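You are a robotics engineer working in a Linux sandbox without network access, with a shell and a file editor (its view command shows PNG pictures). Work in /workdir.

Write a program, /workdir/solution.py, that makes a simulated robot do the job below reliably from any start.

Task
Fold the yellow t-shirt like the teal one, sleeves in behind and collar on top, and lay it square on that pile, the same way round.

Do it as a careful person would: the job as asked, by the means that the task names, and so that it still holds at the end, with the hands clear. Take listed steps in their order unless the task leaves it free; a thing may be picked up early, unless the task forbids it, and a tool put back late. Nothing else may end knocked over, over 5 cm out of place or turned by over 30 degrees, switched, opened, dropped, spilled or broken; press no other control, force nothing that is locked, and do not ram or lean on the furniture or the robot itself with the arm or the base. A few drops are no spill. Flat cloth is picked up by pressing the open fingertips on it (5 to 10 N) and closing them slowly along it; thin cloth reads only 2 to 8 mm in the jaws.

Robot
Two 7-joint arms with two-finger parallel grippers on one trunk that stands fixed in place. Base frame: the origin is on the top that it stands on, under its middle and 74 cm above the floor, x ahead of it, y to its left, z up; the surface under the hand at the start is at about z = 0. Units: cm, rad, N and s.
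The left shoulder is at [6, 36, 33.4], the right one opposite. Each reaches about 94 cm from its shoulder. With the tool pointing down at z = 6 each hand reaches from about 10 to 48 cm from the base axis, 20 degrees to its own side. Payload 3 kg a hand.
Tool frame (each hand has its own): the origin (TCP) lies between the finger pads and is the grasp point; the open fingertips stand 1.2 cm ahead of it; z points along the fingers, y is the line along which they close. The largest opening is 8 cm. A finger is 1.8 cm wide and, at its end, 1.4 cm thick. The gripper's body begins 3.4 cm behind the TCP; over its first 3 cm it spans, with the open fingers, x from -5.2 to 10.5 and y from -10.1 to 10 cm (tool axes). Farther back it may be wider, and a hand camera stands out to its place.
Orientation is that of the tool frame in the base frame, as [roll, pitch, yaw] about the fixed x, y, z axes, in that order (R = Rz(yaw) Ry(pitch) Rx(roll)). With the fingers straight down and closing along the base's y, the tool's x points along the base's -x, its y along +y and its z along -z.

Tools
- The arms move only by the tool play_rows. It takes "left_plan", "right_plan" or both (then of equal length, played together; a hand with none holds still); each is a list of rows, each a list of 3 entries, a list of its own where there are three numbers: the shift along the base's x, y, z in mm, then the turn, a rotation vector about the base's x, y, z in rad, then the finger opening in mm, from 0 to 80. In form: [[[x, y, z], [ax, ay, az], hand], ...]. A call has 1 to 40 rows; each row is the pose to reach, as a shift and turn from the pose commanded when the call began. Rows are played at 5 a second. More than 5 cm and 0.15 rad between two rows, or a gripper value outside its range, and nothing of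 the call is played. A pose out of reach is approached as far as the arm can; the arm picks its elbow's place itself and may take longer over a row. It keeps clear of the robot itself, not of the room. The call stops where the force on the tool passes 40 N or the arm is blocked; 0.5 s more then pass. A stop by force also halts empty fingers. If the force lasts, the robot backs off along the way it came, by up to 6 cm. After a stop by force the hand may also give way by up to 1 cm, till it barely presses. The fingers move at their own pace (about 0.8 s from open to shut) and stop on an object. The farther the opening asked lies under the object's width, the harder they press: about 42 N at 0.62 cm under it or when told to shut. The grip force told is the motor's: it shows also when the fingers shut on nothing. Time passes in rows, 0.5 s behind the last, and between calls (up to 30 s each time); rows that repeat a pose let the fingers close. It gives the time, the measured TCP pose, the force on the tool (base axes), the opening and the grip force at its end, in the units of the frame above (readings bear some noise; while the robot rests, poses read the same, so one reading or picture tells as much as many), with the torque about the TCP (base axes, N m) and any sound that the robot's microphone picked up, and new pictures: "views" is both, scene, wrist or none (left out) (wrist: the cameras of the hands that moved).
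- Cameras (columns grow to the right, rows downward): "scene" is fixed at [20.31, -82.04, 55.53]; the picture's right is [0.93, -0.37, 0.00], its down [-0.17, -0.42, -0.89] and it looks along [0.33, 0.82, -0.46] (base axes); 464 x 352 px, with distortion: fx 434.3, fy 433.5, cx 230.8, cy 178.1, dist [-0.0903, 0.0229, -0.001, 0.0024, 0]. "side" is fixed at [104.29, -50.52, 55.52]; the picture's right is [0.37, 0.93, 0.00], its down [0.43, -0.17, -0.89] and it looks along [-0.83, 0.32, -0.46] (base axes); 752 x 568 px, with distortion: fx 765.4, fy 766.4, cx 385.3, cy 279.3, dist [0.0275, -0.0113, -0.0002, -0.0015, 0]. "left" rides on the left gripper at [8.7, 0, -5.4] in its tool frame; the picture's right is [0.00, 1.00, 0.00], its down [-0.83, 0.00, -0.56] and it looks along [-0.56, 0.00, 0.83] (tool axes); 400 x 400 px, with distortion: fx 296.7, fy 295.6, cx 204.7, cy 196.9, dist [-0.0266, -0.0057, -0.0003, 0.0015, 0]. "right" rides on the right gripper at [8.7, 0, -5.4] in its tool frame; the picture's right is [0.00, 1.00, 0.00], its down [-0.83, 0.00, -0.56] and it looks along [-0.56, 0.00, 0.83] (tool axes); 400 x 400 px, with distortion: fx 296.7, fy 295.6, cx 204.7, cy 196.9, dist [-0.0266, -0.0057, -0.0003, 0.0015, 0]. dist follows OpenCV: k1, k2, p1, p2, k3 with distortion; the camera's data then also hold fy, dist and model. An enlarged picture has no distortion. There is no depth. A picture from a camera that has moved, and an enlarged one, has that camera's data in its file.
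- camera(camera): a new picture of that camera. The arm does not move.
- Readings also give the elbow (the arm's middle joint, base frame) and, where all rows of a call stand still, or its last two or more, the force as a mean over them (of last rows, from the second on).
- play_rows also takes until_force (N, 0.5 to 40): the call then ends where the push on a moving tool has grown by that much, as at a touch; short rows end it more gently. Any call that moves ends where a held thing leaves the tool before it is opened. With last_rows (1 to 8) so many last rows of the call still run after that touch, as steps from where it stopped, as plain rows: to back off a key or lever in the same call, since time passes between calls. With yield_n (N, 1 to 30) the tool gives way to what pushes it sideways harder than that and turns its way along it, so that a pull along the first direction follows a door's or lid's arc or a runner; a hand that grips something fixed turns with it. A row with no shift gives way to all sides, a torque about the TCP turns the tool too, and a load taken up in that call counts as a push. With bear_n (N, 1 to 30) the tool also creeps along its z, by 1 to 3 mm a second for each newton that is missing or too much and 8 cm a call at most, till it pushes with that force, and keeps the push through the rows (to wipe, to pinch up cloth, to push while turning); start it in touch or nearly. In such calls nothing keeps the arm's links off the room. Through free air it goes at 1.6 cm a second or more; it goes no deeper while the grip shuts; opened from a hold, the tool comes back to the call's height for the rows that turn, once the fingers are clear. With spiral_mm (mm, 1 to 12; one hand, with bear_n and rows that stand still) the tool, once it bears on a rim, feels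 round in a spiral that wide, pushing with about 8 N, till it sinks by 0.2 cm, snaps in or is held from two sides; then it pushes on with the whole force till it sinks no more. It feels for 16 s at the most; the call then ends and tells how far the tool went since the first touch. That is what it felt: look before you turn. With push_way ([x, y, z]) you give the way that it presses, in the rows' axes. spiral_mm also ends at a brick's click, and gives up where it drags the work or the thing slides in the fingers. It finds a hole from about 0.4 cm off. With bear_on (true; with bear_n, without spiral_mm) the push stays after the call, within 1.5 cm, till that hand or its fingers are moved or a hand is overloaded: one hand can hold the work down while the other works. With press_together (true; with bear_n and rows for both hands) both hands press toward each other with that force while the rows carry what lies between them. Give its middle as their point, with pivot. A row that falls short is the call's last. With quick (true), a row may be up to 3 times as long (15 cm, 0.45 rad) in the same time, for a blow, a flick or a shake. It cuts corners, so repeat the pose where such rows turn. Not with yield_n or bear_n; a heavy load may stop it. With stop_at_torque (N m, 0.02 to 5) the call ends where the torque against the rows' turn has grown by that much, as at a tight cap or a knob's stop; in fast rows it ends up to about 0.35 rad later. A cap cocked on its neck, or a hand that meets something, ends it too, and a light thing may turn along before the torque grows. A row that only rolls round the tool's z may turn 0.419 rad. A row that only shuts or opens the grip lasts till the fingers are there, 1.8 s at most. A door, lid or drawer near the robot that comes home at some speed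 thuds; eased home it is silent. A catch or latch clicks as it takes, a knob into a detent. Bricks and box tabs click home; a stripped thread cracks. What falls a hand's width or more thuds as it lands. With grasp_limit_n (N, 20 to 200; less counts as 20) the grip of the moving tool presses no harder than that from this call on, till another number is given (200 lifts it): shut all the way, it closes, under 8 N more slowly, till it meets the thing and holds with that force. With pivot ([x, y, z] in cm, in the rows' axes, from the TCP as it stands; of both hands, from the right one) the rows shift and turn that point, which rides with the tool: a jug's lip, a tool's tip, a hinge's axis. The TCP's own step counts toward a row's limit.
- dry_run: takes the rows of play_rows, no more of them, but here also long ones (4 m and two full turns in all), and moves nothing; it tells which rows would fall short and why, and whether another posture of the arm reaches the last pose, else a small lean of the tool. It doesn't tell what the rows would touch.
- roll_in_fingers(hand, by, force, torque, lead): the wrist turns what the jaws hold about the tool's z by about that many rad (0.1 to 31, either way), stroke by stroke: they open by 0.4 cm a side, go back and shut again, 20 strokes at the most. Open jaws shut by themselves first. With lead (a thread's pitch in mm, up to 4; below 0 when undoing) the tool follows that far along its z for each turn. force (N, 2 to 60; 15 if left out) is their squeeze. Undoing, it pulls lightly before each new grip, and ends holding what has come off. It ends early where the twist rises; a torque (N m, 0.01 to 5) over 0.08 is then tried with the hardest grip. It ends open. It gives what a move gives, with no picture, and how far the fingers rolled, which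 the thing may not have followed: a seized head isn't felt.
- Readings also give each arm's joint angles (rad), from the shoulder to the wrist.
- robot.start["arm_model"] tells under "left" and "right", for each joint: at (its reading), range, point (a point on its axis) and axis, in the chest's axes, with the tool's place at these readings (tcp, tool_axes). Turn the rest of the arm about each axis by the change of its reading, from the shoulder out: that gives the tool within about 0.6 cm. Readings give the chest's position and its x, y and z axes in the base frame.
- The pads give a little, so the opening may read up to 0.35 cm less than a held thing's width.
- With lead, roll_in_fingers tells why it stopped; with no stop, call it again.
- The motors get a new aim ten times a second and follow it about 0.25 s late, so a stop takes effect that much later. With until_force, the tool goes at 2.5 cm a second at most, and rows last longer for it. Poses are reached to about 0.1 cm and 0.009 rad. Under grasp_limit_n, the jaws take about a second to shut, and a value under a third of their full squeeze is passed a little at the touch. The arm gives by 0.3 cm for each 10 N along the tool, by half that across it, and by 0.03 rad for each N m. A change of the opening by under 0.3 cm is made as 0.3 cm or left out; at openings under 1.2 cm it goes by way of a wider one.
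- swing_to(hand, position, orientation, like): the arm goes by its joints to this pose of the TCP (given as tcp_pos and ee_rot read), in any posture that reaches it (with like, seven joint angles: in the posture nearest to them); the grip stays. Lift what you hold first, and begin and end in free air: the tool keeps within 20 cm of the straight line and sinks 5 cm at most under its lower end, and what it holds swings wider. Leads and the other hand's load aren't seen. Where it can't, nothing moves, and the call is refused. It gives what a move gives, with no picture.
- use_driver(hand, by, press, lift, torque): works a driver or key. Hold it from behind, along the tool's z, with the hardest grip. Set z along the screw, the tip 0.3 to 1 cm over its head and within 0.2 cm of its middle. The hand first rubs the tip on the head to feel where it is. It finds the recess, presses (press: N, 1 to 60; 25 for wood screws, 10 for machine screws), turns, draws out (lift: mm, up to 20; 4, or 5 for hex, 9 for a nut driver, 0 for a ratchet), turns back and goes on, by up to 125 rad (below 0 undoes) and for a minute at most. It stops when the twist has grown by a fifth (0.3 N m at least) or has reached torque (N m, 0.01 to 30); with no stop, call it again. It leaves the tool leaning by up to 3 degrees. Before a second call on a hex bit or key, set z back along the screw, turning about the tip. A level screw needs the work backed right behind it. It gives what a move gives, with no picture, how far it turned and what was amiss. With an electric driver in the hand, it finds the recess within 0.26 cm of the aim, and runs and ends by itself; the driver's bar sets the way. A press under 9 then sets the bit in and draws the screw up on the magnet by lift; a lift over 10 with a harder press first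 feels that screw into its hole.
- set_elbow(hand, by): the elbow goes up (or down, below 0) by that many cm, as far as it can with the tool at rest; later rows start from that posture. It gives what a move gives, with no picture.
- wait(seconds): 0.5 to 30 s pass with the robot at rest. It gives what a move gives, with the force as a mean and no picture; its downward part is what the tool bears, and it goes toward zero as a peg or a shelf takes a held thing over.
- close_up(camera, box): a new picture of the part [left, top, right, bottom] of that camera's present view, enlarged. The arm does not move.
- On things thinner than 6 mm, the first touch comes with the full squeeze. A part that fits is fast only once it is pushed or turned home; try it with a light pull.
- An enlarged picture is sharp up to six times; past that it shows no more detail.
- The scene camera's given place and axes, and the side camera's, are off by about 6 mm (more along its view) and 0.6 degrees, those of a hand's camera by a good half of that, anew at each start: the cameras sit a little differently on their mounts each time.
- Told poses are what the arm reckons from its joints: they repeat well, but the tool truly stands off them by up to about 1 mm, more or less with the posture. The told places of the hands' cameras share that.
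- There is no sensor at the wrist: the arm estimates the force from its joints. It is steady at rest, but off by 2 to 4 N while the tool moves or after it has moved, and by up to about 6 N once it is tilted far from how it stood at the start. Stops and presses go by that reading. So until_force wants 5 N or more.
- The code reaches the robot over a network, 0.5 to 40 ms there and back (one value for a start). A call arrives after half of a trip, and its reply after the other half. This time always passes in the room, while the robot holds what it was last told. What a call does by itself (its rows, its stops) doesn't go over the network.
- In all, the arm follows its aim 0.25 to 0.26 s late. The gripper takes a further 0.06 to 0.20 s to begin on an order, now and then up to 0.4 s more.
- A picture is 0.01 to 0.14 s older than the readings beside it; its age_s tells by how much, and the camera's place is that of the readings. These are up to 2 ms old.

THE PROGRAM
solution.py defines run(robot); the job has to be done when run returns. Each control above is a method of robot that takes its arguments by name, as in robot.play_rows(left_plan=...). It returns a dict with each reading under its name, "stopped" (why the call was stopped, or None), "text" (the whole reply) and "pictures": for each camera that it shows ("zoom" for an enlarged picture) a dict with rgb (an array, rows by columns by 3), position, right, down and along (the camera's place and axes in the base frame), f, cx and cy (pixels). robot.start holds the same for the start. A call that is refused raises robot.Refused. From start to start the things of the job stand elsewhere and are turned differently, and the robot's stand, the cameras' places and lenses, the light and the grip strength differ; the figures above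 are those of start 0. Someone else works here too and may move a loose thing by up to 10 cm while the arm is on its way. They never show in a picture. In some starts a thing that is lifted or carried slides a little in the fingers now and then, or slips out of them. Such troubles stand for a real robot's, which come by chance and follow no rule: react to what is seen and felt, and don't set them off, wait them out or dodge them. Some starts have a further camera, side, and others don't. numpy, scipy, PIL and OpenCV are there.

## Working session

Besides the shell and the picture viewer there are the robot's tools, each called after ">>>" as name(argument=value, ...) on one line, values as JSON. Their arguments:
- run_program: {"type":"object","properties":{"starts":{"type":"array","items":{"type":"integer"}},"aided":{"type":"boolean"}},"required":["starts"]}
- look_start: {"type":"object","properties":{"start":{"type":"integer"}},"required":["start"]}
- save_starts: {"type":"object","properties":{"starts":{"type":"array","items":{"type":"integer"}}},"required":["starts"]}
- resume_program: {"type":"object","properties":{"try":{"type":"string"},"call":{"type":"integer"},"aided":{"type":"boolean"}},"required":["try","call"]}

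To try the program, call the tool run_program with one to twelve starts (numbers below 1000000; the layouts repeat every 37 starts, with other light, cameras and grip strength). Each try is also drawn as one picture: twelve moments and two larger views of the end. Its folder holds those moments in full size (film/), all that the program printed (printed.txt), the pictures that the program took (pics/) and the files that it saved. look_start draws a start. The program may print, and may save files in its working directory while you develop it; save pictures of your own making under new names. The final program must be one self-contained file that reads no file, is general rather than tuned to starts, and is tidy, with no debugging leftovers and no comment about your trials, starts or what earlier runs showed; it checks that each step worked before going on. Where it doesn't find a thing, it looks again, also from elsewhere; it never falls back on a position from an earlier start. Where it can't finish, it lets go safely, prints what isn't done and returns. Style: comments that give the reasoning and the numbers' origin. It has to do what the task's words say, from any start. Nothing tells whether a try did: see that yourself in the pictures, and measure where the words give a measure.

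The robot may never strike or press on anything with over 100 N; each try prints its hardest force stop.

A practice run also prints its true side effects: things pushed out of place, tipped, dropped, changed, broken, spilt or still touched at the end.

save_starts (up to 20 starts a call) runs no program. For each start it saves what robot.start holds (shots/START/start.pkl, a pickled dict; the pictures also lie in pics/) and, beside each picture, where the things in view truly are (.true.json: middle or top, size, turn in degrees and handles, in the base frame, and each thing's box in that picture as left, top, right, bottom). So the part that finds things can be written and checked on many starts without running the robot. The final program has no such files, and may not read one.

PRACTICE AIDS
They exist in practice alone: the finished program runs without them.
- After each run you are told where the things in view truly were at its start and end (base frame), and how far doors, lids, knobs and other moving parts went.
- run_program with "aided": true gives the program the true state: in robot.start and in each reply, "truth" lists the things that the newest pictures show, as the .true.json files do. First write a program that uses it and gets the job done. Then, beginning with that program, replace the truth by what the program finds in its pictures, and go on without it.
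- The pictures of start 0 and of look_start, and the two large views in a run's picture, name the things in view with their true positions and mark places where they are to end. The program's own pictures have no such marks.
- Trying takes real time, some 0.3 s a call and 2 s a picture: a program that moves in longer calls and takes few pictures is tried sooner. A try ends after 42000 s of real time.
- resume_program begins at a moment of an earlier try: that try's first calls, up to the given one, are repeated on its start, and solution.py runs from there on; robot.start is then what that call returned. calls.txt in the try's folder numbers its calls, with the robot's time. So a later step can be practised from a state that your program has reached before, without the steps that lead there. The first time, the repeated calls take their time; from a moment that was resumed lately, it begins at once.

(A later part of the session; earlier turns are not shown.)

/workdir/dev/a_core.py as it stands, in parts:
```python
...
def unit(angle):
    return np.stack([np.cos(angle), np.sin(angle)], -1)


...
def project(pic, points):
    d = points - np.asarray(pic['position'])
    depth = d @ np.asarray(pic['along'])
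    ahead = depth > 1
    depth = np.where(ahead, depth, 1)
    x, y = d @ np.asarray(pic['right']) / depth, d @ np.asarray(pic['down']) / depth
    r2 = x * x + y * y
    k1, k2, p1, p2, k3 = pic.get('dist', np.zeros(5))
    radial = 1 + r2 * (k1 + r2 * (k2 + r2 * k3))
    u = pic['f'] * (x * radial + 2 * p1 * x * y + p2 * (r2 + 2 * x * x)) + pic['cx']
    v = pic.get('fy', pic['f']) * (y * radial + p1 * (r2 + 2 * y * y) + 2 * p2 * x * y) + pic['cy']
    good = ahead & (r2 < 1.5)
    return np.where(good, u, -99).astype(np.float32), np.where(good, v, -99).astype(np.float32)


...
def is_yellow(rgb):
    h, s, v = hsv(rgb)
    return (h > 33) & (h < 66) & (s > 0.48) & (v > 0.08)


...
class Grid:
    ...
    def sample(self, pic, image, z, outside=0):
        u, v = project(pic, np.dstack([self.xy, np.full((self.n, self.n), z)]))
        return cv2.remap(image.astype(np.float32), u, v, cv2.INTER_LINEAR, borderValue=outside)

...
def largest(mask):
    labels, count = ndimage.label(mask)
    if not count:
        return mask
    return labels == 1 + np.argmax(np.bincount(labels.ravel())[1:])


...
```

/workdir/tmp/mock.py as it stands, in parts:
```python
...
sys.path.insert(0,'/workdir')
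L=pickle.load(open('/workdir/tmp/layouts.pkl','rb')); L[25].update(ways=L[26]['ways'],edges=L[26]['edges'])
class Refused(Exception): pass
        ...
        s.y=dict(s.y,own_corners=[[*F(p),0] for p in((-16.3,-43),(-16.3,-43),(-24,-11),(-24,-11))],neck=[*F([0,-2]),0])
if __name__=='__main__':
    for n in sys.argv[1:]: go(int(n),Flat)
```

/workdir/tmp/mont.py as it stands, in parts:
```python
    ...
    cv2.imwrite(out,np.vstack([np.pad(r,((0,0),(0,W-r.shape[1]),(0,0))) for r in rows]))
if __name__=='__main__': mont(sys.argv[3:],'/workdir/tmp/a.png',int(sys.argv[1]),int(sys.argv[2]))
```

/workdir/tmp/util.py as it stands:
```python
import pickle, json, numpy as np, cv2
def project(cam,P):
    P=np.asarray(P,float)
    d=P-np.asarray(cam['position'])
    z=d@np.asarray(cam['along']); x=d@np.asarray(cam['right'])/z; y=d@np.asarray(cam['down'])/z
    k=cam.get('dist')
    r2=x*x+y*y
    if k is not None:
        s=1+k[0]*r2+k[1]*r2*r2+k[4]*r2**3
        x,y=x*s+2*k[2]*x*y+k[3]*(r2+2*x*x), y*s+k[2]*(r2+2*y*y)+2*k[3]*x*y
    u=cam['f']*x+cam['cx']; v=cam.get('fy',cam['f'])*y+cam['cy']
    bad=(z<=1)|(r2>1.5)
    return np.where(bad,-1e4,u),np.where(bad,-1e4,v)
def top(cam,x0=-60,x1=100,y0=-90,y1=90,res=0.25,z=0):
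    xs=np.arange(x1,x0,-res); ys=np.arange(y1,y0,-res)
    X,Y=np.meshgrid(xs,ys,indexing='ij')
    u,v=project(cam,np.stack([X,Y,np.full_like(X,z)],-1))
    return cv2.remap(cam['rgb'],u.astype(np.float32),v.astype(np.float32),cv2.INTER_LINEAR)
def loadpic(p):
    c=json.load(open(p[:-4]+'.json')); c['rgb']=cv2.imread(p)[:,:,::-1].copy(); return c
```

>>> run_program(starts=[0,31,4,7,9,11,12,14,17,21,26,3], aided=true)

```text
start 0: the program ran to its end; ended at 106 s after 41 calls; force stops 1, the hardest at 40 N; side effects: none; picture: runs/010_start0/film.png
truly, at the start (base frame, cm): yellow t-shirt middle [46.7, -24.5, 2.8], its own corners (two of the hem, then the upper outer ends) [[40.4, -26.3, 0.2], [47.5, -32.2, 0.2], [51.5, -32.9, 0.1], [38.7, -19.8, 0.1]], the middle of its top edge [56.3, -21.0, 0.2], 21% lying open; folded teal t-shirt middle [27.4, -47.6, 3.1], turned -47.0 degrees; folded white t-shirt middle [27.2, -47.6, 1.0], turned -50.0 degrees
truly, at the end (base frame, cm): yellow t-shirt middle [32.7, 8.6, 1.5], its own corners (two of the hem, then the upper outer ends) [[13.7, -1.3, 0.6], [42.1, -11.3, 0.7], [36.0, 19.3, 1.0], [24.3, 16.5, 0.1]], the middle of its top edge [39.0, 8.9, 0.1], 46% lying open; folded teal t-shirt middle [27.4, -47.6, 3.1], turned -47.0 degrees; folded white t-shirt middle [27.2, -47.6, 1.0], turned -50.0 degrees

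start 31: the program ran to its end; ended at 115 s after 57 calls; force stops 4, the hardest at 55 N; side effects: none; picture: runs/010_start31/film.png
truly, at the start (base frame, cm): yellow t-shirt middle [36.8, -24.4, 2.8], its own corners (two of the hem, then the upper outer ends) [[30.7, -26.7, 0.2], [38.2, -32.0, 0.2], [42.2, -32.4, 0.1], [28.4, -20.3, 0.1]], the middle of its top edge [46.0, -20.1, 0.2], 21% lying open; folded teal t-shirt middle [24.1, -49.0, 3.1], turned -39.0 degrees; folded white t-shirt middle [23.7, -48.5, 1.0], turned -42.0 degrees
truly, at the end (base frame, cm): yellow t-shirt middle [36.8, 1.1, 1.8], its own corners (two of the hem, then the upper outer ends) [[27.3, -1.4, 0.2], [42.9, -7.1, 0.9], [54.0, -10.8, 0.2], [24.8, 5.1, 0.1]], the middle of its top edge [34.5, -6.6, 1.0], 32% lying open; folded teal t-shirt middle [24.1, -49.0, 3.1], turned -39.0 degrees; folded white t-shirt middle [23.7, -48.5, 1.0], turned -42.0 degrees

start 4: the program ran to its end; ended at 140 s after 50 calls; force stops 0; side effects: none; picture: runs/010_start4/film.png
truly, at the start (base frame, cm): yellow t-shirt middle [37.7, -17.4, 2.8], its own corners (two of the hem, then the upper outer ends) [[32.4, -21.1, 0.2], [40.9, -24.4, 0.2], [44.9, -23.8, 0.1], [28.6, -15.6, 0.1]], the middle of its top edge [45.6, -11.0, 0.2], 21% lying open; folded teal t-shirt middle [26.1, -46.5, 3.1], turned -44.0 degrees; folded white t-shirt middle [25.8, -46.4, 1.0], turned -47.0 degrees
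truly, at the end (base frame, cm): yellow t-shirt middle [31.5, -40.6, 4.8], its own corners (two of the hem, then the upper outer ends) [[29.3, -37.9, 4.3], [36.3, -39.6, 1.1], [36.5, -36.7, 0.1], [38.0, -37.5, 2.2]], the middle of its top edge [39.1, -31.3, 0.7], 28% lying open; folded teal t-shirt middle [26.1, -46.5, 3.1], turned -44.0 degrees; folded white t-shirt middle [25.8, -46.4, 1.0], turned -47.0 degrees

start 7: the program crashed; ended at 32 s after 11 calls; force stops 0; side effects: child tee is still touched; picture: runs/010_start7/film.png
truly, at the start (base frame, cm): yellow t-shirt middle [46.3, -26.9, 2.8], its own corners (two of the hem, then the upper outer ends) [[40.1, -29.1, 0.2], [47.5, -34.5, 0.2], [51.5, -35.0, 0.1], [37.9, -22.7, 0.1]], the middle of its top edge [55.6, -22.8, 0.2], 20% lying open; folded teal t-shirt middle [28.9, -46.3, 3.1], turned -41.0 degrees; folded white t-shirt middle [28.6, -45.8, 1.0], turned -43.0 degrees
truly, at the end (base frame, cm): yellow t-shirt middle [42.9, -4.1, 3.5], its own corners (two of the hem, then the upper outer ends) [[31.9, 3.5, 0.2], [42.8, -9.3, 0.2], [56.7, -18.5, 14.3], [31.6, 6.9, 0.1]], the middle of its top edge [43.1, -7.1, 1.9], 30% lying open; folded teal t-shirt middle [28.9, -46.3, 3.1], turned -41.0 degrees; folded white t-shirt middle [28.6, -45.8, 1.0], turned -43.0 degrees
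Traceback (most recent call last):
  File "solution.py", line 530, in run
    J.pinch({free: g}, 35, J.route({free: changed(g, grip=35)}) or [{free: changed(g, 12, 35)}], 1.8)
    ~~~~~~~^^^^^^^^^^^^^^^^^^^^^^^^^^^^^^^^^^^^^^^^^^^^^^^^^^^^^^^^^^^^^^^^^^^^^^^^^^^^^^^^^^^^^^^^^^
  File "solution.py", line 467, in pinch
    A.play({h: [changed(p, z, opening)] * 2 + [changed(p, z, 0)] * 2 for h, p in poses.items()}, bear_n=7, push_way=[0, 0, -1])
    ~~~~~~^^^^^^^^^^^^^^^^^^^^^^^^^^^^^^^^^^^^^^^^^^^^^^^^^^^^^^^^^^^^^^^^^^^^^^^^^^^^^^^^^^^^^^^^^^^^^^^^^^^^^^^^^^^^^^^^^^^^^
  File "solution.py", line 177, in play
    self.reading = self.robot.play_rows(**plans, **options)
                   ~~~~~~~~~~~~~~~~~~~~^^^^^^^^^^^^^^^^^^^^
Refused: row 1 steps farther than a row can; nothing moved

start 9: the program crashed; ended at 54 s after 20 calls; force stops 1, the hardest at 46 N; side effects: none; picture: runs/010_start9/film.png
truly, at the start (base frame, cm): yellow t-shirt middle [45.4, -25.2, 2.8], its own corners (two of the hem, then the upper outer ends) [[41.4, -30.5, 0.2], [50.6, -30.9, 0.2], [54.2, -29.1, 0.1], [36.1, -26.4, 0.1]], the middle of its top edge [50.9, -16.7, 0.2], 20% lying open; folded teal t-shirt middle [32.4, -50.9, 3.1], turned -46.0 degrees; folded white t-shirt middle [32.2, -50.9, 1.0], turned -49.0 degrees
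truly, at the end (base frame, cm): yellow t-shirt middle [46.8, -7.2, 1.0], its own corners (two of the hem, then the upper outer ends) [[32.1, 8.5, 0.2], [38.2, -21.2, 0.2], [65.6, -15.8, 0.7], [30.9, 4.2, 0.8]], the middle of its top edge [45.5, -16.4, 0.2], 37% lying open
Traceback (most recent call last):
  File "solution.py", line 554, in run
    st, (F, wrong) = J.two(options, opening, tag='LAY')
                     ~~~~~^^^^^^^^^^^^^^^^^^^^^^^^^^^^^
  File "solution.py", line 484, in two
    s.pinch({h: stops[0][h] for h in HANDS}, opening, way, z)
    ~~~~~~~^^^^^^^^^^^^^^^^^^^^^^^^^^^^^^^^^^^^^^^^^^^^^^^^^^
  File "solution.py", line 467, in pinch
    A.play({h: [changed(p, z, opening)] * 2 + [changed(p, z, 0)] * 2 for h, p in poses.items()}, bear_n=7, push_way=[0, 0, -1])
    ~~~~~~^^^^^^^^^^^^^^^^^^^^^^^^^^^^^^^^^^^^^^^^^^^^^^^^^^^^^^^^^^^^^^^^^^^^^^^^^^^^^^^^^^^^^^^^^^^^^^^^^^^^^^^^^^^^^^^^^^^^^
  File "solution.py", line 177, in play
    self.reading = self.robot.play_rows(**plans, **options)
                   ~~~~~~~~~~~~~~~~~~~~^^^^^^^^^^^^^^^^^^^^
Refused: row 1 steps farther than a row can; nothing moved

start 11: the program ran to its end; ended at 130 s after 49 calls; force stops 0; side effects: none; picture: runs/010_start11/film.png
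truly, at the start (base frame, cm): yellow t-shirt middle [43.7, -23.0, 2.8], its own corners (two of the hem, then the upper outer ends) [[37.8, -25.9, 0.2], [45.8, -30.4, 0.2], [49.9, -30.4, 0.1], [34.9, -19.8, 0.1]], the middle of its top edge [52.4, -17.8, 0.2], 21% lying open; folded teal t-shirt middle [25.7, -44.3, 3.1], turned -46.0 degrees; folded white t-shirt middle [25.4, -44.3, 1.0], turned -48.0 degrees
truly, at the end (base frame, cm): yellow t-shirt middle [30.6, -38.5, 5.9], its own corners (two of the hem, then the upper outer ends) [[34.9, -37.5, 4.2], [35.7, -34.4, 2.7], [39.0, -42.4, 3.1], [30.8, -26.5, 0.2]], the middle of its top edge [38.5, -38.2, 4.8], 25% lying open; folded teal t-shirt middle [25.7, -44.3, 3.1], turned -46.0 degrees; folded white t-shirt middle [25.4, -44.3, 1.0], turned -48.0 degrees

start 12: the program crashed; ended at 54 s after 22 calls; force stops 0; side effects: none; picture: runs/010_start12/film.png
truly, at the start (base frame, cm): yellow t-shirt middle [49.7, -33.0, 2.8], its own corners (two of the hem, then the upper outer ends) [[43.6, -35.4, 0.2], [51.2, -40.6, 0.2], [55.2, -40.9, 0.1], [41.2, -29.1, 0.1]], the middle of its top edge [58.8, -28.6, 0.2], 20% lying open; folded teal t-shirt middle [28.5, -54.9, 3.1], turned -45.0 degrees; folded white t-shirt middle [28.2, -54.8, 1.0], turned -48.0 degrees
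truly, at the end (base frame, cm): yellow t-shirt middle [-2.6, -12.9, 2.3], its own corners (two of the hem, then the upper outer ends) [[-3.0, -20.0, 0.2], [0.8, -18.3, 0.2], [6.9, -1.4, 0.1], [-9.0, -12.2, 0.1]], the middle of its top edge [3.6, -15.9, 0.3], 21% lying open
Traceback (most recent call last):
  File "solution.py", line 567, in run
    st, _ = J.two([(0, facing(h, a, b), h) for h in HANDS], opening, speed=12, tag='FAR')
            ~~~~~^^^^^^^^^^^^^^^^^^^^^^^^^^^^^^^^^^^^^^^^^^^^^^^^^^^^^^^^^^^^^^^^^^^^^^^^
  File "solution.py", line 484, in two
    s.pinch({h: stops[0][h] for h in HANDS}, opening, way, z)
    ~~~~~~~^^^^^^^^^^^^^^^^^^^^^^^^^^^^^^^^^^^^^^^^^^^^^^^^^^
  File "solution.py", line 467, in pinch
    A.play({h: [changed(p, z, opening)] * 2 + [changed(p, z, 0)] * 2 for h, p in poses.items()}, bear_n=7, push_way=[0, 0, -1])
    ~~~~~~^^^^^^^^^^^^^^^^^^^^^^^^^^^^^^^^^^^^^^^^^^^^^^^^^^^^^^^^^^^^^^^^^^^^^^^^^^^^^^^^^^^^^^^^^^^^^^^^^^^^^^^^^^^^^^^^^^^^^
  File "solution.py", line 177, in play
    self.reading = self.robot.play_rows(**plans, **options)
                   ~~~~~~~~~~~~~~~~~~~~^^^^^^^^^^^^^^^^^^^^
Refused: row 1 steps farther than a row can; nothing moved

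start 14: the program crashed; ended at 52 s after 33 calls; force stops 1, the hardest at 46 N; side effects: none; picture: runs/010_start14/film.png
truly, at the start (base frame, cm): yellow t-shirt middle [44.5, -19.6, 2.8], its own corners (two of the hem, then the upper outer ends) [[38.1, -21.2, 0.2], [44.9, -27.4, 0.2], [48.9, -28.2, 0.1], [36.6, -14.6, 0.1]], the middle of its top edge [54.2, -16.5, 0.2], 20% lying open; folded teal t-shirt middle [28.8, -48.5, 3.1], turned -42.0 degrees; folded white t-shirt middle [28.5, -48.2, 1.0], turned -45.0 degrees
truly, at the end (base frame, cm): yellow t-shirt middle [16.9, -2.0, 2.5], its own corners (two of the hem, then the upper outer ends) [[8.3, 7.6, 0.2], [10.8, -9.5, 0.5], [22.3, -8.2, 4.8], [13.5, 7.0, 0.1]], the middle of its top edge [19.4, -10.7, 0.2], 21% lying open
Traceback (most recent call last):
  File "solution.py", line 554, in run
    st, (F, wrong) = J.two(options, opening, tag='LAY')
                     ~~~~~^^^^^^^^^^^^^^^^^^^^^^^^^^^^^
  File "solution.py", line 484, in two
    s.pinch({h: stops[0][h] for h in HANDS}, opening, way, z)
    ~~~~~~~^^^^^^^^^^^^^^^^^^^^^^^^^^^^^^^^^^^^^^^^^^^^^^^^^^
  File "solution.py", line 467, in pinch
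    A.play({h: [changed(p, z, opening)] * 2 + [changed(p, z, 0)] * 2 for h, p in poses.items()}, bear_n=7, push_way=[0, 0, -1])
    ~~~~~~^^^^^^^^^^^^^^^^^^^^^^^^^^^^^^^^^^^^^^^^^^^^^^^^^^^^^^^^^^^^^^^^^^^^^^^^^^^^^^^^^^^^^^^^^^^^^^^^^^^^^^^^^^^^^^^^^^^^^
  File "solution.py", line 177, in play
    self.reading = self.robot.play_rows(**plans, **options)
                   ~~~~~~~~~~~~~~~~~~~~^^^^^^^^^^^^^^^^^^^^
Refused: row 1 steps farther than a row can; nothing moved

start 17: the program crashed; ended at 54 s after 20 calls; force stops 1, the hardest at 47 N; side effects: none; picture: runs/010_start17/film.png
truly, at the start (base frame, cm): yellow t-shirt middle [42.2, -18.7, 2.8], its own corners (two of the hem, then the upper outer ends) [[36.7, -22.2, 0.2], [45.1, -25.9, 0.2], [49.1, -25.4, 0.1], [33.1, -16.5, 0.1]], the middle of its top edge [50.3, -12.6, 0.2], 21% lying open; folded teal t-shirt middle [25.7, -44.5, 3.1], turned -42.0 degrees; folded white t-shirt middle [25.4, -44.3, 1.0], turned -45.0 degrees
truly, at the end (base frame, cm): yellow t-shirt middle [36.9, 0.9, 0.9], its own corners (two of the hem, then the upper outer ends) [[20.8, 9.5, 0.5], [27.1, -14.0, 0.4], [58.5, -13.1, 0.5], [24.6, 13.8, 0.1]], the middle of its top edge [35.3, -6.4, 0.2], 43% lying open; leaflet middle [17.6, 6.1, -19.2], turned 45.0 degrees; leaflet middle [32.8, -9.1, -19.2], turned 45.0 degrees
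Traceback (most recent call last):
  File "solution.py", line 554, in run
    st, (F, wrong) = J.two(options, opening, tag='LAY')
                     ~~~~~^^^^^^^^^^^^^^^^^^^^^^^^^^^^^
  File "solution.py", line 484, in two
    s.pinch({h: stops[0][h] for h in HANDS}, opening, way, z)
    ~~~~~~~^^^^^^^^^^^^^^^^^^^^^^^^^^^^^^^^^^^^^^^^^^^^^^^^^^
  File "solution.py", line 467, in pinch
    A.play({h: [changed(p, z, opening)] * 2 + [changed(p, z, 0)] * 2 for h, p in poses.items()}, bear_n=7, push_way=[0, 0, -1])
    ~~~~~~^^^^^^^^^^^^^^^^^^^^^^^^^^^^^^^^^^^^^^^^^^^^^^^^^^^^^^^^^^^^^^^^^^^^^^^^^^^^^^^^^^^^^^^^^^^^^^^^^^^^^^^^^^^^^^^^^^^^^
  File "solution.py", line 177, in play
    self.reading = self.robot.play_rows(**plans, **options)
                   ~~~~~~~~~~~~~~~~~~~~^^^^^^^^^^^^^^^^^^^^
Refused: row 1 steps farther than a row can; nothing moved

start 21: the program crashed; ended at 27 s after 11 calls; force stops 0; side effects: child tee is still touched; picture: runs/010_start21/film.png
truly, at the start (base frame, cm): yellow t-shirt middle [21.5, 14.1, 2.8], its own corners (two of the hem, then the upper outer ends) [[28.0, 13.6, 0.2], [23.4, 21.6, 0.2], [19.9, 23.6, 0.1], [27.4, 6.9, 0.1]], the middle of its top edge [11.3, 14.1, 0.2], 21% lying open; folded teal t-shirt middle [48.4, 26.8, 3.1], turned 94.0 degrees; folded white t-shirt middle [48.4, 26.2, 1.0], turned 92.0 degrees
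truly, at the end (base frame, cm): yellow t-shirt middle [47.7, -2.8, 5.3], its own corners (two of the hem, then the upper outer ends) [[56.6, -4.0, 0.2], [58.0, -1.1, 9.6], [59.5, -3.8, 11.1], [27.6, -8.5, 0.1]], the middle of its top edge [47.2, 5.5, 0.2], 29% lying open; folded teal t-shirt middle [48.4, 26.8, 3.1], turned 94.0 degrees; folded white t-shirt middle [48.4, 26.2, 1.0], turned 92.0 degrees
Traceback (most recent call last):
  File "solution.py", line 530, in run
    J.pinch({free: g}, 35, J.route({free: changed(g, grip=35)}) or [{free: changed(g, 12, 35)}], 1.8)
    ~~~~~~~^^^^^^^^^^^^^^^^^^^^^^^^^^^^^^^^^^^^^^^^^^^^^^^^^^^^^^^^^^^^^^^^^^^^^^^^^^^^^^^^^^^^^^^^^^
  File "solution.py", line 467, in pinch
    A.play({h: [changed(p, z, opening)] * 2 + [changed(p, z, 0)] * 2 for h, p in poses.items()}, bear_n=7, push_way=[0, 0, -1])
    ~~~~~~^^^^^^^^^^^^^^^^^^^^^^^^^^^^^^^^^^^^^^^^^^^^^^^^^^^^^^^^^^^^^^^^^^^^^^^^^^^^^^^^^^^^^^^^^^^^^^^^^^^^^^^^^^^^^^^^^^^^^
  File "solution.py", line 177, in play
    self.reading = self.robot.play_rows(**plans, **options)
                   ~~~~~~~~~~~~~~~~~~~~^^^^^^^^^^^^^^^^^^^^
Refused: row 1 steps farther than a row can; nothing moved

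start 26: the program crashed; ended at 87 s after 32 calls; force stops 0; side effects: none; picture: runs/010_start26/film.png
truly, at the start (base frame, cm): yellow t-shirt middle [49.5, -26.8, 2.8], its own corners (two of the hem, then the upper outer ends) [[44.2, -30.6, 0.2], [52.9, -33.7, 0.2], [56.9, -33.0, 0.1], [40.3, -25.2, 0.1]], the middle of its top edge [57.2, -20.1, 0.2], 21% lying open; folded teal t-shirt middle [33.7, -53.5, 3.1], turned -45.0 degrees; folded white t-shirt middle [33.4, -53.5, 1.0], turned -48.0 degrees
truly, at the end (base frame, cm): yellow t-shirt middle [24.0, 0.1, 1.5], its own corners (two of the hem, then the upper outer ends) [[22.4, -8.5, 0.2], [30.1, 7.0, 0.2], [39.5, 17.8, 0.2], [16.5, -8.8, 0.1]], the middle of its top edge [24.6, 9.9, 2.5], 32% lying open
Traceback (most recent call last):
  File "solution.py", line 567, in run
    st, _ = J.two([(0, facing(h, a, b), h) for h in HANDS], opening, speed=12, tag='FAR')
            ~~~~~^^^^^^^^^^^^^^^^^^^^^^^^^^^^^^^^^^^^^^^^^^^^^^^^^^^^^^^^^^^^^^^^^^^^^^^^
  File "solution.py", line 484, in two
    s.pinch({h: stops[0][h] for h in HANDS}, opening, way, z)
    ~~~~~~~^^^^^^^^^^^^^^^^^^^^^^^^^^^^^^^^^^^^^^^^^^^^^^^^^^
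  File "solution.py", line 467, in pinch
    A.play({h: [changed(p, z, opening)] * 2 + [changed(p, z, 0)] * 2 for h, p in poses.items()}, bear_n=7, push_way=[0, 0, -1])
    ~~~~~~^^^^^^^^^^^^^^^^^^^^^^^^^^^^^^^^^^^^^^^^^^^^^^^^^^^^^^^^^^^^^^^^^^^^^^^^^^^^^^^^^^^^^^^^^^^^^^^^^^^^^^^^^^^^^^^^^^^^^
  File "solution.py", line 177, in play
    self.reading = self.robot.play_rows(**plans, **options)
                   ~~~~~~~~~~~~~~~~~~~~^^^^^^^^^^^^^^^^^^^^
Refused: row 1 steps farther than a row can; nothing moved

start 3: the program crashed; ended at 54 s after 34 calls; force stops 1, the hardest at 49 N; side effects: none; picture: runs/010_start3/film.png
truly, at the start (base frame, cm): yellow t-shirt middle [49.6, -27.9, 2.8], its own corners (two of the hem, then the upper outer ends) [[44.3, -31.7, 0.2], [52.9, -34.9, 0.2], [57.0, -34.2, 0.1], [40.4, -26.2, 0.1]], the middle of its top edge [57.4, -21.3, 0.2], 21% lying open; folded teal t-shirt middle [33.9, -52.0, 3.1], turned -48.0 degrees; folded white t-shirt middle [33.8, -52.1, 1.0], turned -51.0 degrees
truly, at the end (base frame, cm): yellow t-shirt middle [38.2, 1.3, 0.9], its own corners (two of the hem, then the upper outer ends) [[21.3, 11.6, 1.1], [29.3, -11.9, 0.3], [60.1, -13.3, 0.2], [21.6, 11.1, 0.8]], the middle of its top edge [37.2, -6.6, 0.2], 39% lying open
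Traceback (most recent call last):
  File "solution.py", line 554, in run
    st, (F, wrong) = J.two(options, opening, tag='LAY')
                     ~~~~~^^^^^^^^^^^^^^^^^^^^^^^^^^^^^
  File "solution.py", line 484, in two
    s.pinch({h: stops[0][h] for h in HANDS}, opening, way, z)
    ~~~~~~~^^^^^^^^^^^^^^^^^^^^^^^^^^^^^^^^^^^^^^^^^^^^^^^^^^
  File "solution.py", line 467, in pinch
    A.play({h: [changed(p, z, opening)] * 2 + [changed(p, z, 0)] * 2 for h, p in poses.items()}, bear_n=7, push_way=[0, 0, -1])
    ~~~~~~^^^^^^^^^^^^^^^^^^^^^^^^^^^^^^^^^^^^^^^^^^^^^^^^^^^^^^^^^^^^^^^^^^^^^^^^^^^^^^^^^^^^^^^^^^^^^^^^^^^^^^^^^^^^^^^^^^^^^
  File "solution.py", line 177, in play
    self.reading = self.robot.play_rows(**plans, **options)
                   ~~~~~~~~~~~~~~~~~~~~^^^^^^^^^^^^^^^^^^^^
Refused: row 1 steps farther than a row can; nothing moved
```

```bash
cd /workdir; cat > tmp/lg.py <<'EOF'
import sys,re
for f in sys.argv[1:]:
    print('==',f)
    for l in open(f+'/log.txt'):
        l=l.rstrip()
        l=re.sub(r' real=\d+','',l); l=re.sub(r', -?0\.0, -?0\.0\]',']',l); l=re.sub(r' F\[[^\]]*\]','',l); l=l.replace(', ',',').replace("{'views': 'wrist'}",'').replace("{'views': 'both'}",'').replace("{'bear_n': 7,'push_way': [0,0,-1]}",'BEAR'); l=re.sub(r'<[^>]*>','',l); l=l.replace('np.float64','')
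        print(l[:230])
EOF
python3 tmp/lg.py runs/010_start4 runs/010_start9 runs/010_start12
```

```text
== runs/010_start4
 TRUTH [[32.4,-21.1,0.2],[40.9,-24.4,0.2],[44.9,-23.8,0.1],[28.6,-15.6,0.1]] neck [45.6,-11.0,0.2] open 0.21 top 7.3
m1 t=3.0 rows=11 l:[38.0,24.0,63.1,-0.0,-0.5,0.0] w8.0 r:[38.1,-24.0,63.1,0.0,-0.5,0.0] w8.0 
second 3 opening 30
berth 0.41 [40. -6.] 130 1 holder right
m2 t=13.7 rows=25 l:[32.0,47.9,42.0,-0.8] w8.0 r:[44.2,-23.1,1.8,2.4] w3.48
m3 t=19.8 rows=4 r:[44.3,-23.1,1.5,2.4] w0.6 BEAR
m4 t=26.3 rows=29 r:[52.0,-20.7,21.7,2.3] w0.28
m5 t=29.2 rows=11 l:[27.9,8.3,37.8,-0.9,-0.1,0.2] w8.0 
CONE TRUTH [[30.6,5.8,0.2],[41.7,-3.8,1.5],[52.3,-21.2,20.1],[32.8,10.1,0.1]] neck [44.7,-10.6,0.2] open 0.26 top 22.2
m6 t=31.8 rows=10 l:[33.6,9.0,2.0,-0.9] w3.44
m7 t=37.9 rows=4 l:[33.4,9.0,1.9,-0.9] w0.64 BEAR
m8 t=42.3 rows=18 l:[0.7,-11.5,34.8,-0.4,-0.5,0.2] w0.36 r:[27.7,-44.3,35.0,2.3] w0.28 
HANG TRUTH [[2.4,-17.4,3.8],[22.7,-40.1,4.9],[28.1,-44.8,33.4],[-1.1,-10.7,33.6]] neck [13.5,-27.8,21.8] open 0.19 top 35.8
m9 t=46.0 rows=15 l:[31.6,15.0,2.2,-0.4] w0.32 r:[59.2,-18.0,2.2,2.3] w0.28
m10 t=47.5 rows=4 l:[31.6,15.0,13.2,-0.4] w3.52 r:[59.2,-17.9,13.2,2.3] w3.48
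m11 t=50.5 rows=12 l:[36.4,15.4,49.8,-1.4,-0.0,0.1] w8.0 r:[36.6,-23.2,49.0,1.4,-0.0,-0.2] w8.0 
LOOK first TRUTH [[12.3,-7.6,0.5],[32.6,-31.8,0.2],[59.1,-19.4,0.8],[30.9,16.4,0.7]] neck [37.2,-7.1,0.2] open 0.72 top 3.4
LAY cost 0.42 (.Frame object at 0x7f039c65ff50>,False) ok
m12 t=55.1 rows=16 l:[31.1,15.2,2.1,-2.2] w3.0 r:[13.8,-7.4,2.3,0.9,-0.2,-0.2] w3.04
m13 t=61.2 rows=4 l:[31.1,15.1,1.8,-2.2] w0.36 ERR0.4 r:[14.0,-7.4,1.7,0.9,-0.2,-0.2] w0.2 ERR0.5 BEAR
berth [40. -6.] 130 1 origin [26.2 10.5]
m14 t=65.8 rows=20 l:[12.9,-15.8,48.8,-1.1,-0.1,0.3] w0.36 r:[26.5,-43.9,41.8,2.0] w0.2 
HANG TRUTH [[26.7,-44.6,40.2],[22.6,-42.7,10.3],[16.0,-23.7,2.5],[11.2,-14.9,47.3]] neck [9.3,-18.4,22.7] open 0.13 top 49.2
m15 t=73.0 rows=32 l:[30.3,-0.8,2.4,-0.6] w0.36 r:[55.8,-19.2,2.5,2.5] w0.24 
m16 t=74.7 rows=4 l:[30.3,-0.8,13.4,-0.6] w3.44 r:[55.8,-19.2,13.6,2.5] w3.52
m17 t=77.2 rows=10 l:[36.3,15.4,49.7,-1.4,-0.0,0.1] w8.0 r:[36.5,-23.0,49.1,1.4,-0.0,-0.2] w7.96 
LOOK laid TRUTH [[55.5,-20.2,0.5],[40.6,-31.4,1.0],[22.3,-16.8,0.1],[29.8,0.7,0.5]] neck [33.0,2.1,0.2] open 0.54 top 4.9
far corners [-17.6 -10.1] [-13.8 -31.5] neck [ 1.9 -2.7] slope -0.032
FAR cost 0.16 left ok
m18 t=81.7 rows=19 l:[23.4,-16.5,2.2,-0.7] w2.96 r:[40.9,-29.9,2.2,3.0,-0.2,0.0] w2.96
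m19 t=87.9 rows=4 l:[23.4,-16.5,1.7,-0.7] w0.4 ERR0.5 r:[40.9,-29.8,1.6,3.0,-0.2,0.0] w0.28 ERR0.6 BEAR
m20 t=90.6 rows=11 l:[35.5,-5.6,2.6,-1.0] w0.4 r:[46.9,-24.1,2.3,2.6] w0.28 
m21 t=93.7 rows=4 l:[35.5,-5.4,13.1,-1.0] w3.52 ERR0.5 r:[46.9,-24.1,13.3,2.6] w3.48
m22 t=96.7 rows=12 l:[36.4,15.4,49.8,-1.4,-0.0,0.1] w7.96 r:[36.5,-23.1,49.2,1.4,-0.0,-0.2] w8.0 
LOOK strip TRUTH [[55.2,-20.7,0.5],[45.9,-25.4,1.6],[33.0,-6.7,4.3],[30.3,1.1,0.5]] neck [33.5,2.3,0.2] open 0.42 top 5.4
strip top -0.3 bottom -34.6 widths [(18.9),(19.3),(18.1),(18.2),(18.2),(18.1)]
   dry 29 left hand would fall short: row 28 (row 28: the arm would meet the other arm; short by 2.1 cm and 0.017 rad; another posture of the arm reaches the last pose)
HALF cost 0.06 left ok
m23 t=101.9 rows=19 l:[37.9,6.8,2.5,-2.1] w3.96 r:[29.1,-7.3,2.5,1.0] w4.0
m24 t=105.2 rows=4 l:[38.0,6.7,2.2,-2.1] w0.48 r:[29.2,-7.3,2.5,1.0] w0.6 BEAR
m25 t=108.9 rows=15 l:[58.7,-17.4,3.0,-2.7] w0.48 r:[43.5,-24.8,3.2,0.4,0.2,0.1] w0.56 
m26 t=110.8 rows=4 l:[58.7,-17.3,13.9,-2.7] w3.96 r:[43.5,-24.8,14.1,0.5,0.2,0.1] w3.96
m27 t=113.9 rows=12 l:[43.1,6.1,50.6,-1.3] w7.96 r:[44.1,-33.3,48.7,1.1,-0.1,-0.2] w7.96 
LOOK packet TRUTH [[54.7,-19.8,0.5],[46.5,-25.5,1.0],[45.9,-21.5,0.9],[51.5,-14.8,4.7]] neck [48.7,-11.6,3.8] open 0.21 top 7.3
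packet [22.8 17.2]
transfer right 1.84 [[0.73],[0.73],[0.73],[2.37],[2.37],[2.37,-0.18,0.17],[2.37,-0.18,0.17],[2.37,-0.18,0.17]]
   dry 46 right hand would fall short: row 37,38,39,40 (row 37: the arm would meet the robot's body; short by 4.5 cm and 0.0 rad; another posture of the arm reaches the last pose)
   dry 54 right hand would fall short: row 37,39,40 (row 37: the arm would meet the robot's body; short by 0.9 cm and 0.0 rad; another posture of the arm reaches the last pose)
m28 t=117.8 rows=16 l:[32.0,47.9,42.0,-0.8] w7.96 r:[44.0,-11.2,3.0,0.7] w3.96
m29 t=120.5 rows=4 r:[44.0,-11.2,2.3,0.7] w0.4 ERR0.7 BEAR
m30 t=123.1 rows=10 r:[48.4,-16.3,29.8,0.7] w0.4 
m31 t=125.7 rows=10 l:[44.8,11.6,32.7,-1.4,0.1,-0.6] w7.96 
m32 t=133.3 rows=32 r:[24.9,-48.2,13.3,2.4,-0.2,0.2] w0.36 ERR10.4 
     | right hand out of reach,approached as far as the arm can: row 28 (row 28: the arm would meet the robot's body; short by 1.5 cm and 0.0 rad)
m33 t=135.0 rows=4 r:[24.8,-48.2,24.3,2.4,-0.2,0.2] w3.96
m34 t=140.4 rows=24 r:[33.1,-48.5,38.4,-0.5,-0.6,0.3] w7.96 
END TRUTH [[29.3,-37.9,4.3],[36.3,-39.6,1.1],[36.5,-36.7,0.1],[38.0,-37.5,2.2]] neck [39.1,-31.3,0.7] open 0.28 top 8.7
== runs/010_start9
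 TRUTH [[41.4,-30.5,0.2],[50.6,-30.9,0.2],[54.2,-29.1,0.1],[36.1,-26.4,0.1]] neck [50.9,-16.7,0.2] open 0.2 top 7.3
m1 t=3.0 rows=12 l:[38.1,24.0,63.1,-0.0,-0.5,0.0] w7.99 r:[38.0,-24.0,63.1,-0.0,-0.5,-0.0] w7.99 
second 0 opening 22
berth 0.53 [38. -6.] 140 1 holder right
m2 t=14.4 rows=28 l:[32.0,48.0,42.0,-0.8] w7.99 r:[53.4,-28.7,1.8,2.7] w3.53
m3 t=20.6 rows=4 r:[53.3,-28.6,1.5,2.7] w0.66 BEAR
m4 t=27.4 rows=31 r:[52.4,-18.3,21.6,2.4] w0.33 ERR0.4
m5 t=30.5 rows=12 l:[23.7,6.0,37.9,-0.7,-0.2,0.1] w7.99 
CONE TRUTH [[28.9,4.0,0.2],[36.9,-4.4,0.2],[52.7,-18.6,20.0],[27.5,8.0,0.1]] neck [42.6,-9.5,0.3] open 0.28 top 22.0
m6 t=33.0 rows=10 l:[29.8,3.1,2.0,-0.7] w3.5
m7 t=36.2 rows=4 l:[29.8,3.2,2.0,-0.7] w0.43 BEAR
   dry 38 left hand would fall short: row 18,19,20,21,22,23,24,25 (row 18: the arm would meet the other arm; short by 0.6 cm and 0.035 rad; another posture of the arm reaches the last pose)
m8 t=40.9 rows=26 l:[9.8,-10.4,32.0,-0.7,-0.4,0.3] w0.43 ERR13.5 r:[40.0,-37.5,35.5,0.9] w0.33 ERR10.7 
     | left hand out of reach,approached as far as the arm can: row 21 (row 21: the arm would meet the other arm; short by 0.6 cm and 0.035 rad)
HANG TRUTH [[5.4,-6.9,26.6],[21.1,-26.0,12.7],[39.8,-37.6,33.9],[5.9,-7.0,22.1]] neck [24.9,-24.5,21.2] open 0.2 top 35.8
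m9 t=44.3 rows=14 l:[24.9,13.7,2.3,-0.7,-0.2,0.2] w0.43 ERR0.6 r:[60.1,-15.4,2.1,0.9] w0.49 ERR0.6
m10 t=46.9 rows=4 l:[24.6,14.4,13.0,-0.7,-0.2,0.2] w3.53 ERR0.8 r:[60.6,-15.9,13.2,0.9] w3.5 ERR0.8
m11 t=49.9 rows=12 l:[35.2,15.4,49.8,-1.4,-0.0,0.1] w7.99 r:[35.2,-23.0,49.2,1.4,-0.0,-0.2] w7.95 
LOOK first TRUTH [[32.1,8.5,0.2],[38.2,-21.2,0.2],[65.6,-15.8,0.7],[30.9,4.2,0.8]] neck [45.5,-16.4,0.2] open 0.37 top 4.6
   dry 61 left hand would fall short: row 34 (row 34: the arm would meet the robot's body; short by 5.3 cm and 0.035 rad; another posture of the arm reaches the last pose) | right hand would fall short: row 34,35,36 (row 34: the a
LAY cost 1.69 (.Frame object at 0x7f178677a190>,False) ok
m12 t=54.5 rows=19 l:[33.5,9.2,12.5,-1.8,-0.1,-0.2] w2.18 ERR10.4 r:[32.8,1.2,12.5,1.3,0.1,0.2] w2.15 ERR10.6  stopped in row 16 (left hand): the force on the tool passed its limit at 46 N (the readings are from after the stop) (h
     | stops so far: 1,the hardest at 46 N
== runs/010_start12
 TRUTH [[43.6,-35.4,0.2],[51.2,-40.6,0.2],[55.2,-40.9,0.1],[41.2,-29.1,0.1]] neck [58.8,-28.6,0.2] open 0.2 top 7.3
m1 t=2.9 rows=11 l:[38.0,24.0,63.1,0.0,-0.5,-0.0] w8.01 r:[38.0,-24.0,63.0,-0.0,-0.5,-0.0] w8.01 
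second 1 opening 30
berth 1.15 [ 40. -12.] 310 -1 holder right
m2 t=13.3 rows=22 l:[32.1,47.9,42.0,-0.8] w8.01 r:[54.7,-40.1,1.9,2.2] w3.5
m3 t=19.4 rows=4 r:[54.7,-40.0,1.5,2.2] w0.62 BEAR
m4 t=26.7 rows=33 r:[52.1,-26.6,15.6,2.3] w0.31
m5 t=30.4 rows=12 l:[28.1,2.4,37.9,-0.9,-0.1,0.2] w8.01 
CONE TRUTH [[30.7,-1.1,0.2],[41.5,-11.7,0.1],[52.6,-27.2,13.8],[30.4,4.7,0.1]] neck [41.6,-12.6,0.9] open 0.3 top 16.1
m6 t=33.6 rows=13 l:[41.0,-10.8,2.3,-0.9] w3.5 ERR0.5
m7 t=39.8 rows=4 l:[40.8,-10.7,2.4,-0.9] w0.62 ERR0.6 BEAR
   dry 43 left hand would fall short: row 18 (row 18: the arm would meet the other arm; short by 3.6 cm and 0.07 rad; another posture of the arm reaches the last pose)
m8 t=43.8 rows=17 l:[1.6,-19.0,42.2,-0.1,-0.5,0.1] w0.39 ERR0.6 r:[25.5,-36.9,48.8,2.5] w0.28 ERR0.5 
HANG TRUTH [[-6.6,-19.1,23.0],[9.4,-22.5,24.2],[26.1,-37.3,47.1],[-7.9,-15.7,23.5]] neck [12.6,-23.4,32.6] open 0.18 top 49.1
m9 t=45.3 rows=26 l:[3.6,-17.1,39.7,-0.1,-0.5,0.1] w0.39 ERR50.9 r:[29.7,-33.4,43.4,2.5] w0.28 ERR44.6
     | left hand out of reach,approached as far as the arm can: row 2 (row 2: the arm would meet the other arm; short by 3.6 cm and 0.07 rad)
m10 t=48.8 rows=4 l:[2.9,-17.0,50.3,-0.1,-0.5,0.1] w3.47 ERR0.8 r:[30.2,-33.7,54.6,2.5] w3.5 ERR0.6
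m11 t=51.8 rows=12 l:[36.3,11.6,49.9,-1.4,-0.0,0.1] w7.95 r:[36.7,-26.9,48.9,1.3,-0.0,-0.2] w7.98 
LOOK first TRUTH [[-3.0,-20.0,0.2],[0.8,-18.3,0.2],[6.9,-1.4,0.1],[-9.0,-12.2,0.1]] neck [3.6,-15.9,0.3] open 0.21 top 7.3
far corners [-27.2 -14.4] [-27.6  -3. ] neck [-20.9  -3.1] slope 0.0
   dry 43 left hand would fall short: row 5 (row 5: the arm would meet the other arm; short by 3.3 cm and 0.07 rad; another posture of the arm reaches the last pose) | right hand would fall short: row 4,5,34 (row 4: the arm would 
   dry 46 left hand would fall short: row 7,8,37 (row 7: the arm would meet the other arm; short by 3.2 cm and 0.052 rad; another posture of the arm reaches the last pose) | right hand would fall short: row 7,8,37 (row 7: the arm 
FAR cost 9.2 left NO
   dry 48 left hand would fall short: row 11,12,13,14,19,20,21,22,23,24,25,26,27,28,29 (row 11: the arm would meet the other arm; short by 0.6 cm and 0.017 rad; another posture of the arm reaches the last pose) | right hand would 
   dry 51 left hand would fall short: row 15,16,17,20,21,22,23,24,25,26,27 (row 15: joint 1 at its end (1 is at the shoulder); short by 1.6 cm and 0.035 rad; another posture of the arm reaches the last pose) | right hand would fal
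FAR cost 12.22 right NO
m12 t=53.8 rows=19 l:[27.9,0.8,39.6,-1.7,0.1,0.1] w3.05 ERR54.0 r:[26.7,-18.1,39.4,1.3,-0.1,-0.3] w3.02 ERR46.5
     | right hand out of reach,approached as far as the arm can: row 4 (row 4: the arm would meet the other arm; short by 0.8 cm and 0.0 rad)
```

View /workdir/runs/010_start4/film.png

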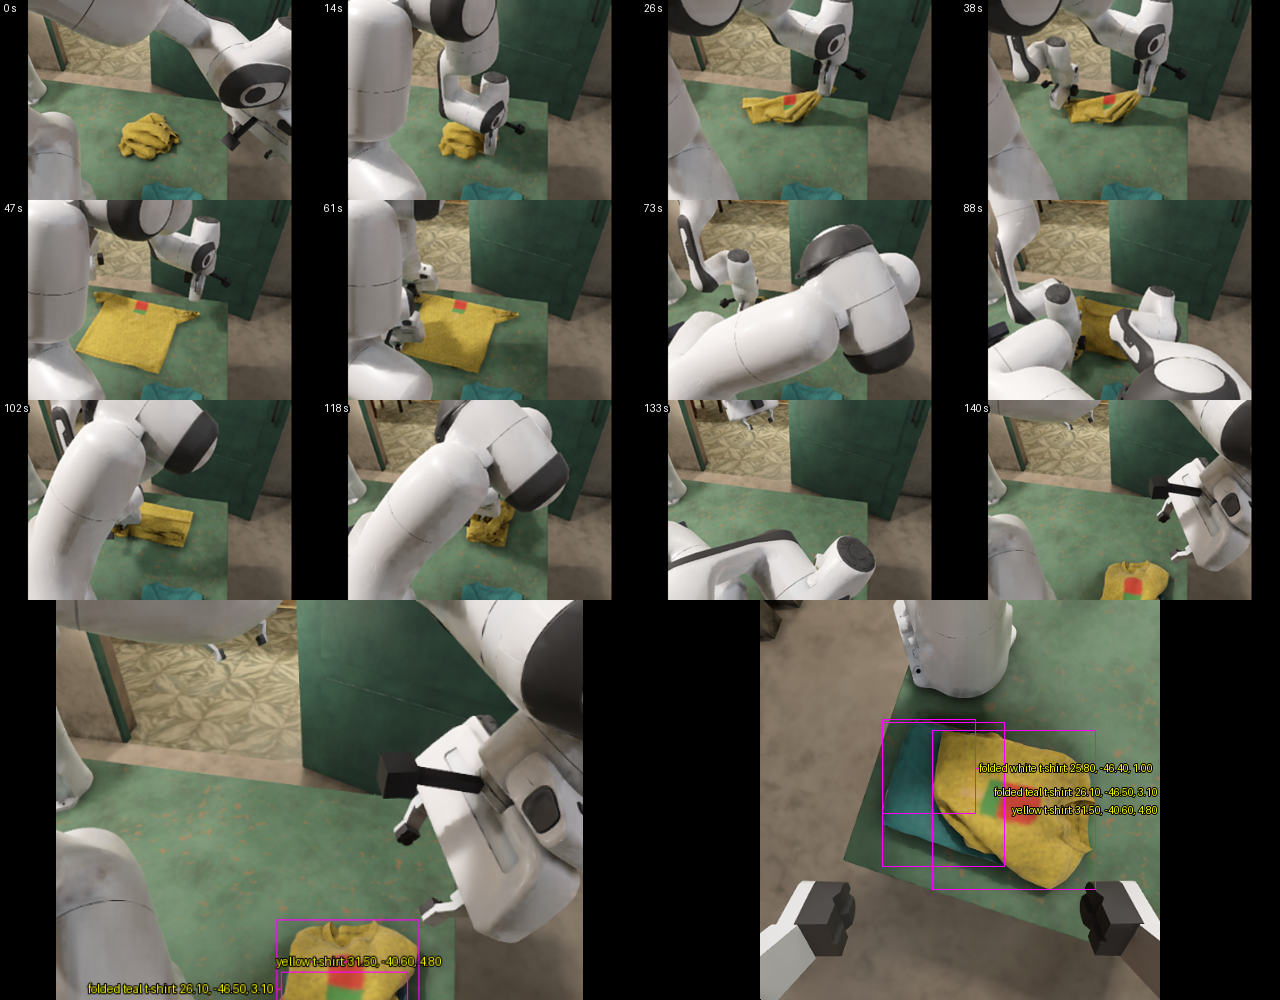

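```bash
cd /workdir && cat > tmp/stages.py <<'EOF'
import sys,glob,os,numpy as np,cv2
sys.path.insert(0,'/workdir/dev'); sys.path.insert(0,'/workdir/tmp')
from a_core import *
import util
def looks(d):
    out=[]
    for f in sorted(glob.glob(d+'/pics/*_left.png'))[2:]:
        r=f.replace('_left','_right')
        if os.path.exists(r):
            a,b=util.loadpic(f),util.loadpic(r)
            if min(a['position'][2],b['position'][2])>53 and max(a['position'][2],b['position'][2])<60 and a['along'][2]<-0.8 and not os.path.exists(f.replace('_left','_scene')): out.append((os.path.basename(f)[:3],a,b))
    return out
def view(a,b,c,half=32,res=0.16,z=0.5):
    n=int(2*half/res); g=(np.arange(n)*res-half)
    P=np.array(c)+(-g)[:,None,None]*unit(0.)+g[None,:,None]*unit(-np.pi/2)
    u,v=project(a,np.dstack([P,np.full((n,n),z)])); im=cv2.remap(a['rgb'],u,v,cv2.INTER_CUBIC)
    return np.ascontiguousarray(np.clip(im*(150/np.percentile(im,80)),0,255).astype(np.uint8))
if __name__=='__main__':
    rows=[]
    for d in sys.argv[1:]:
        ims=[]
        for n,a,b in looks(d):
            g=Grid((35,-5),45,0.5); m=largest(g.sample(a,is_yellow(a['rgb']),0.5)>0.5); p=g.xy[m]; c=(p.max(0)+p.min(0))/2 if len(p) else (35,0)
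            im=view(a,b,c); cv2.putText(im,d.split('_start')[1]+' '+n,(4,14),0,0.5,(255,255,255)); ims.append(im)
        rows+=ims
    cols=4; rows+=[np.zeros_like(rows[0])]*(-len(rows)%cols)
    cv2.imwrite('/workdir/tmp/a.png',np.vstack([np.hstack(rows[i:i+cols]) for i in range(0,len(rows),cols)])[:,:,::-1])
EOF
python3 tmp/stages.py runs/010_start{4,11,26,9,17,3}
```

```text
(no output)
```

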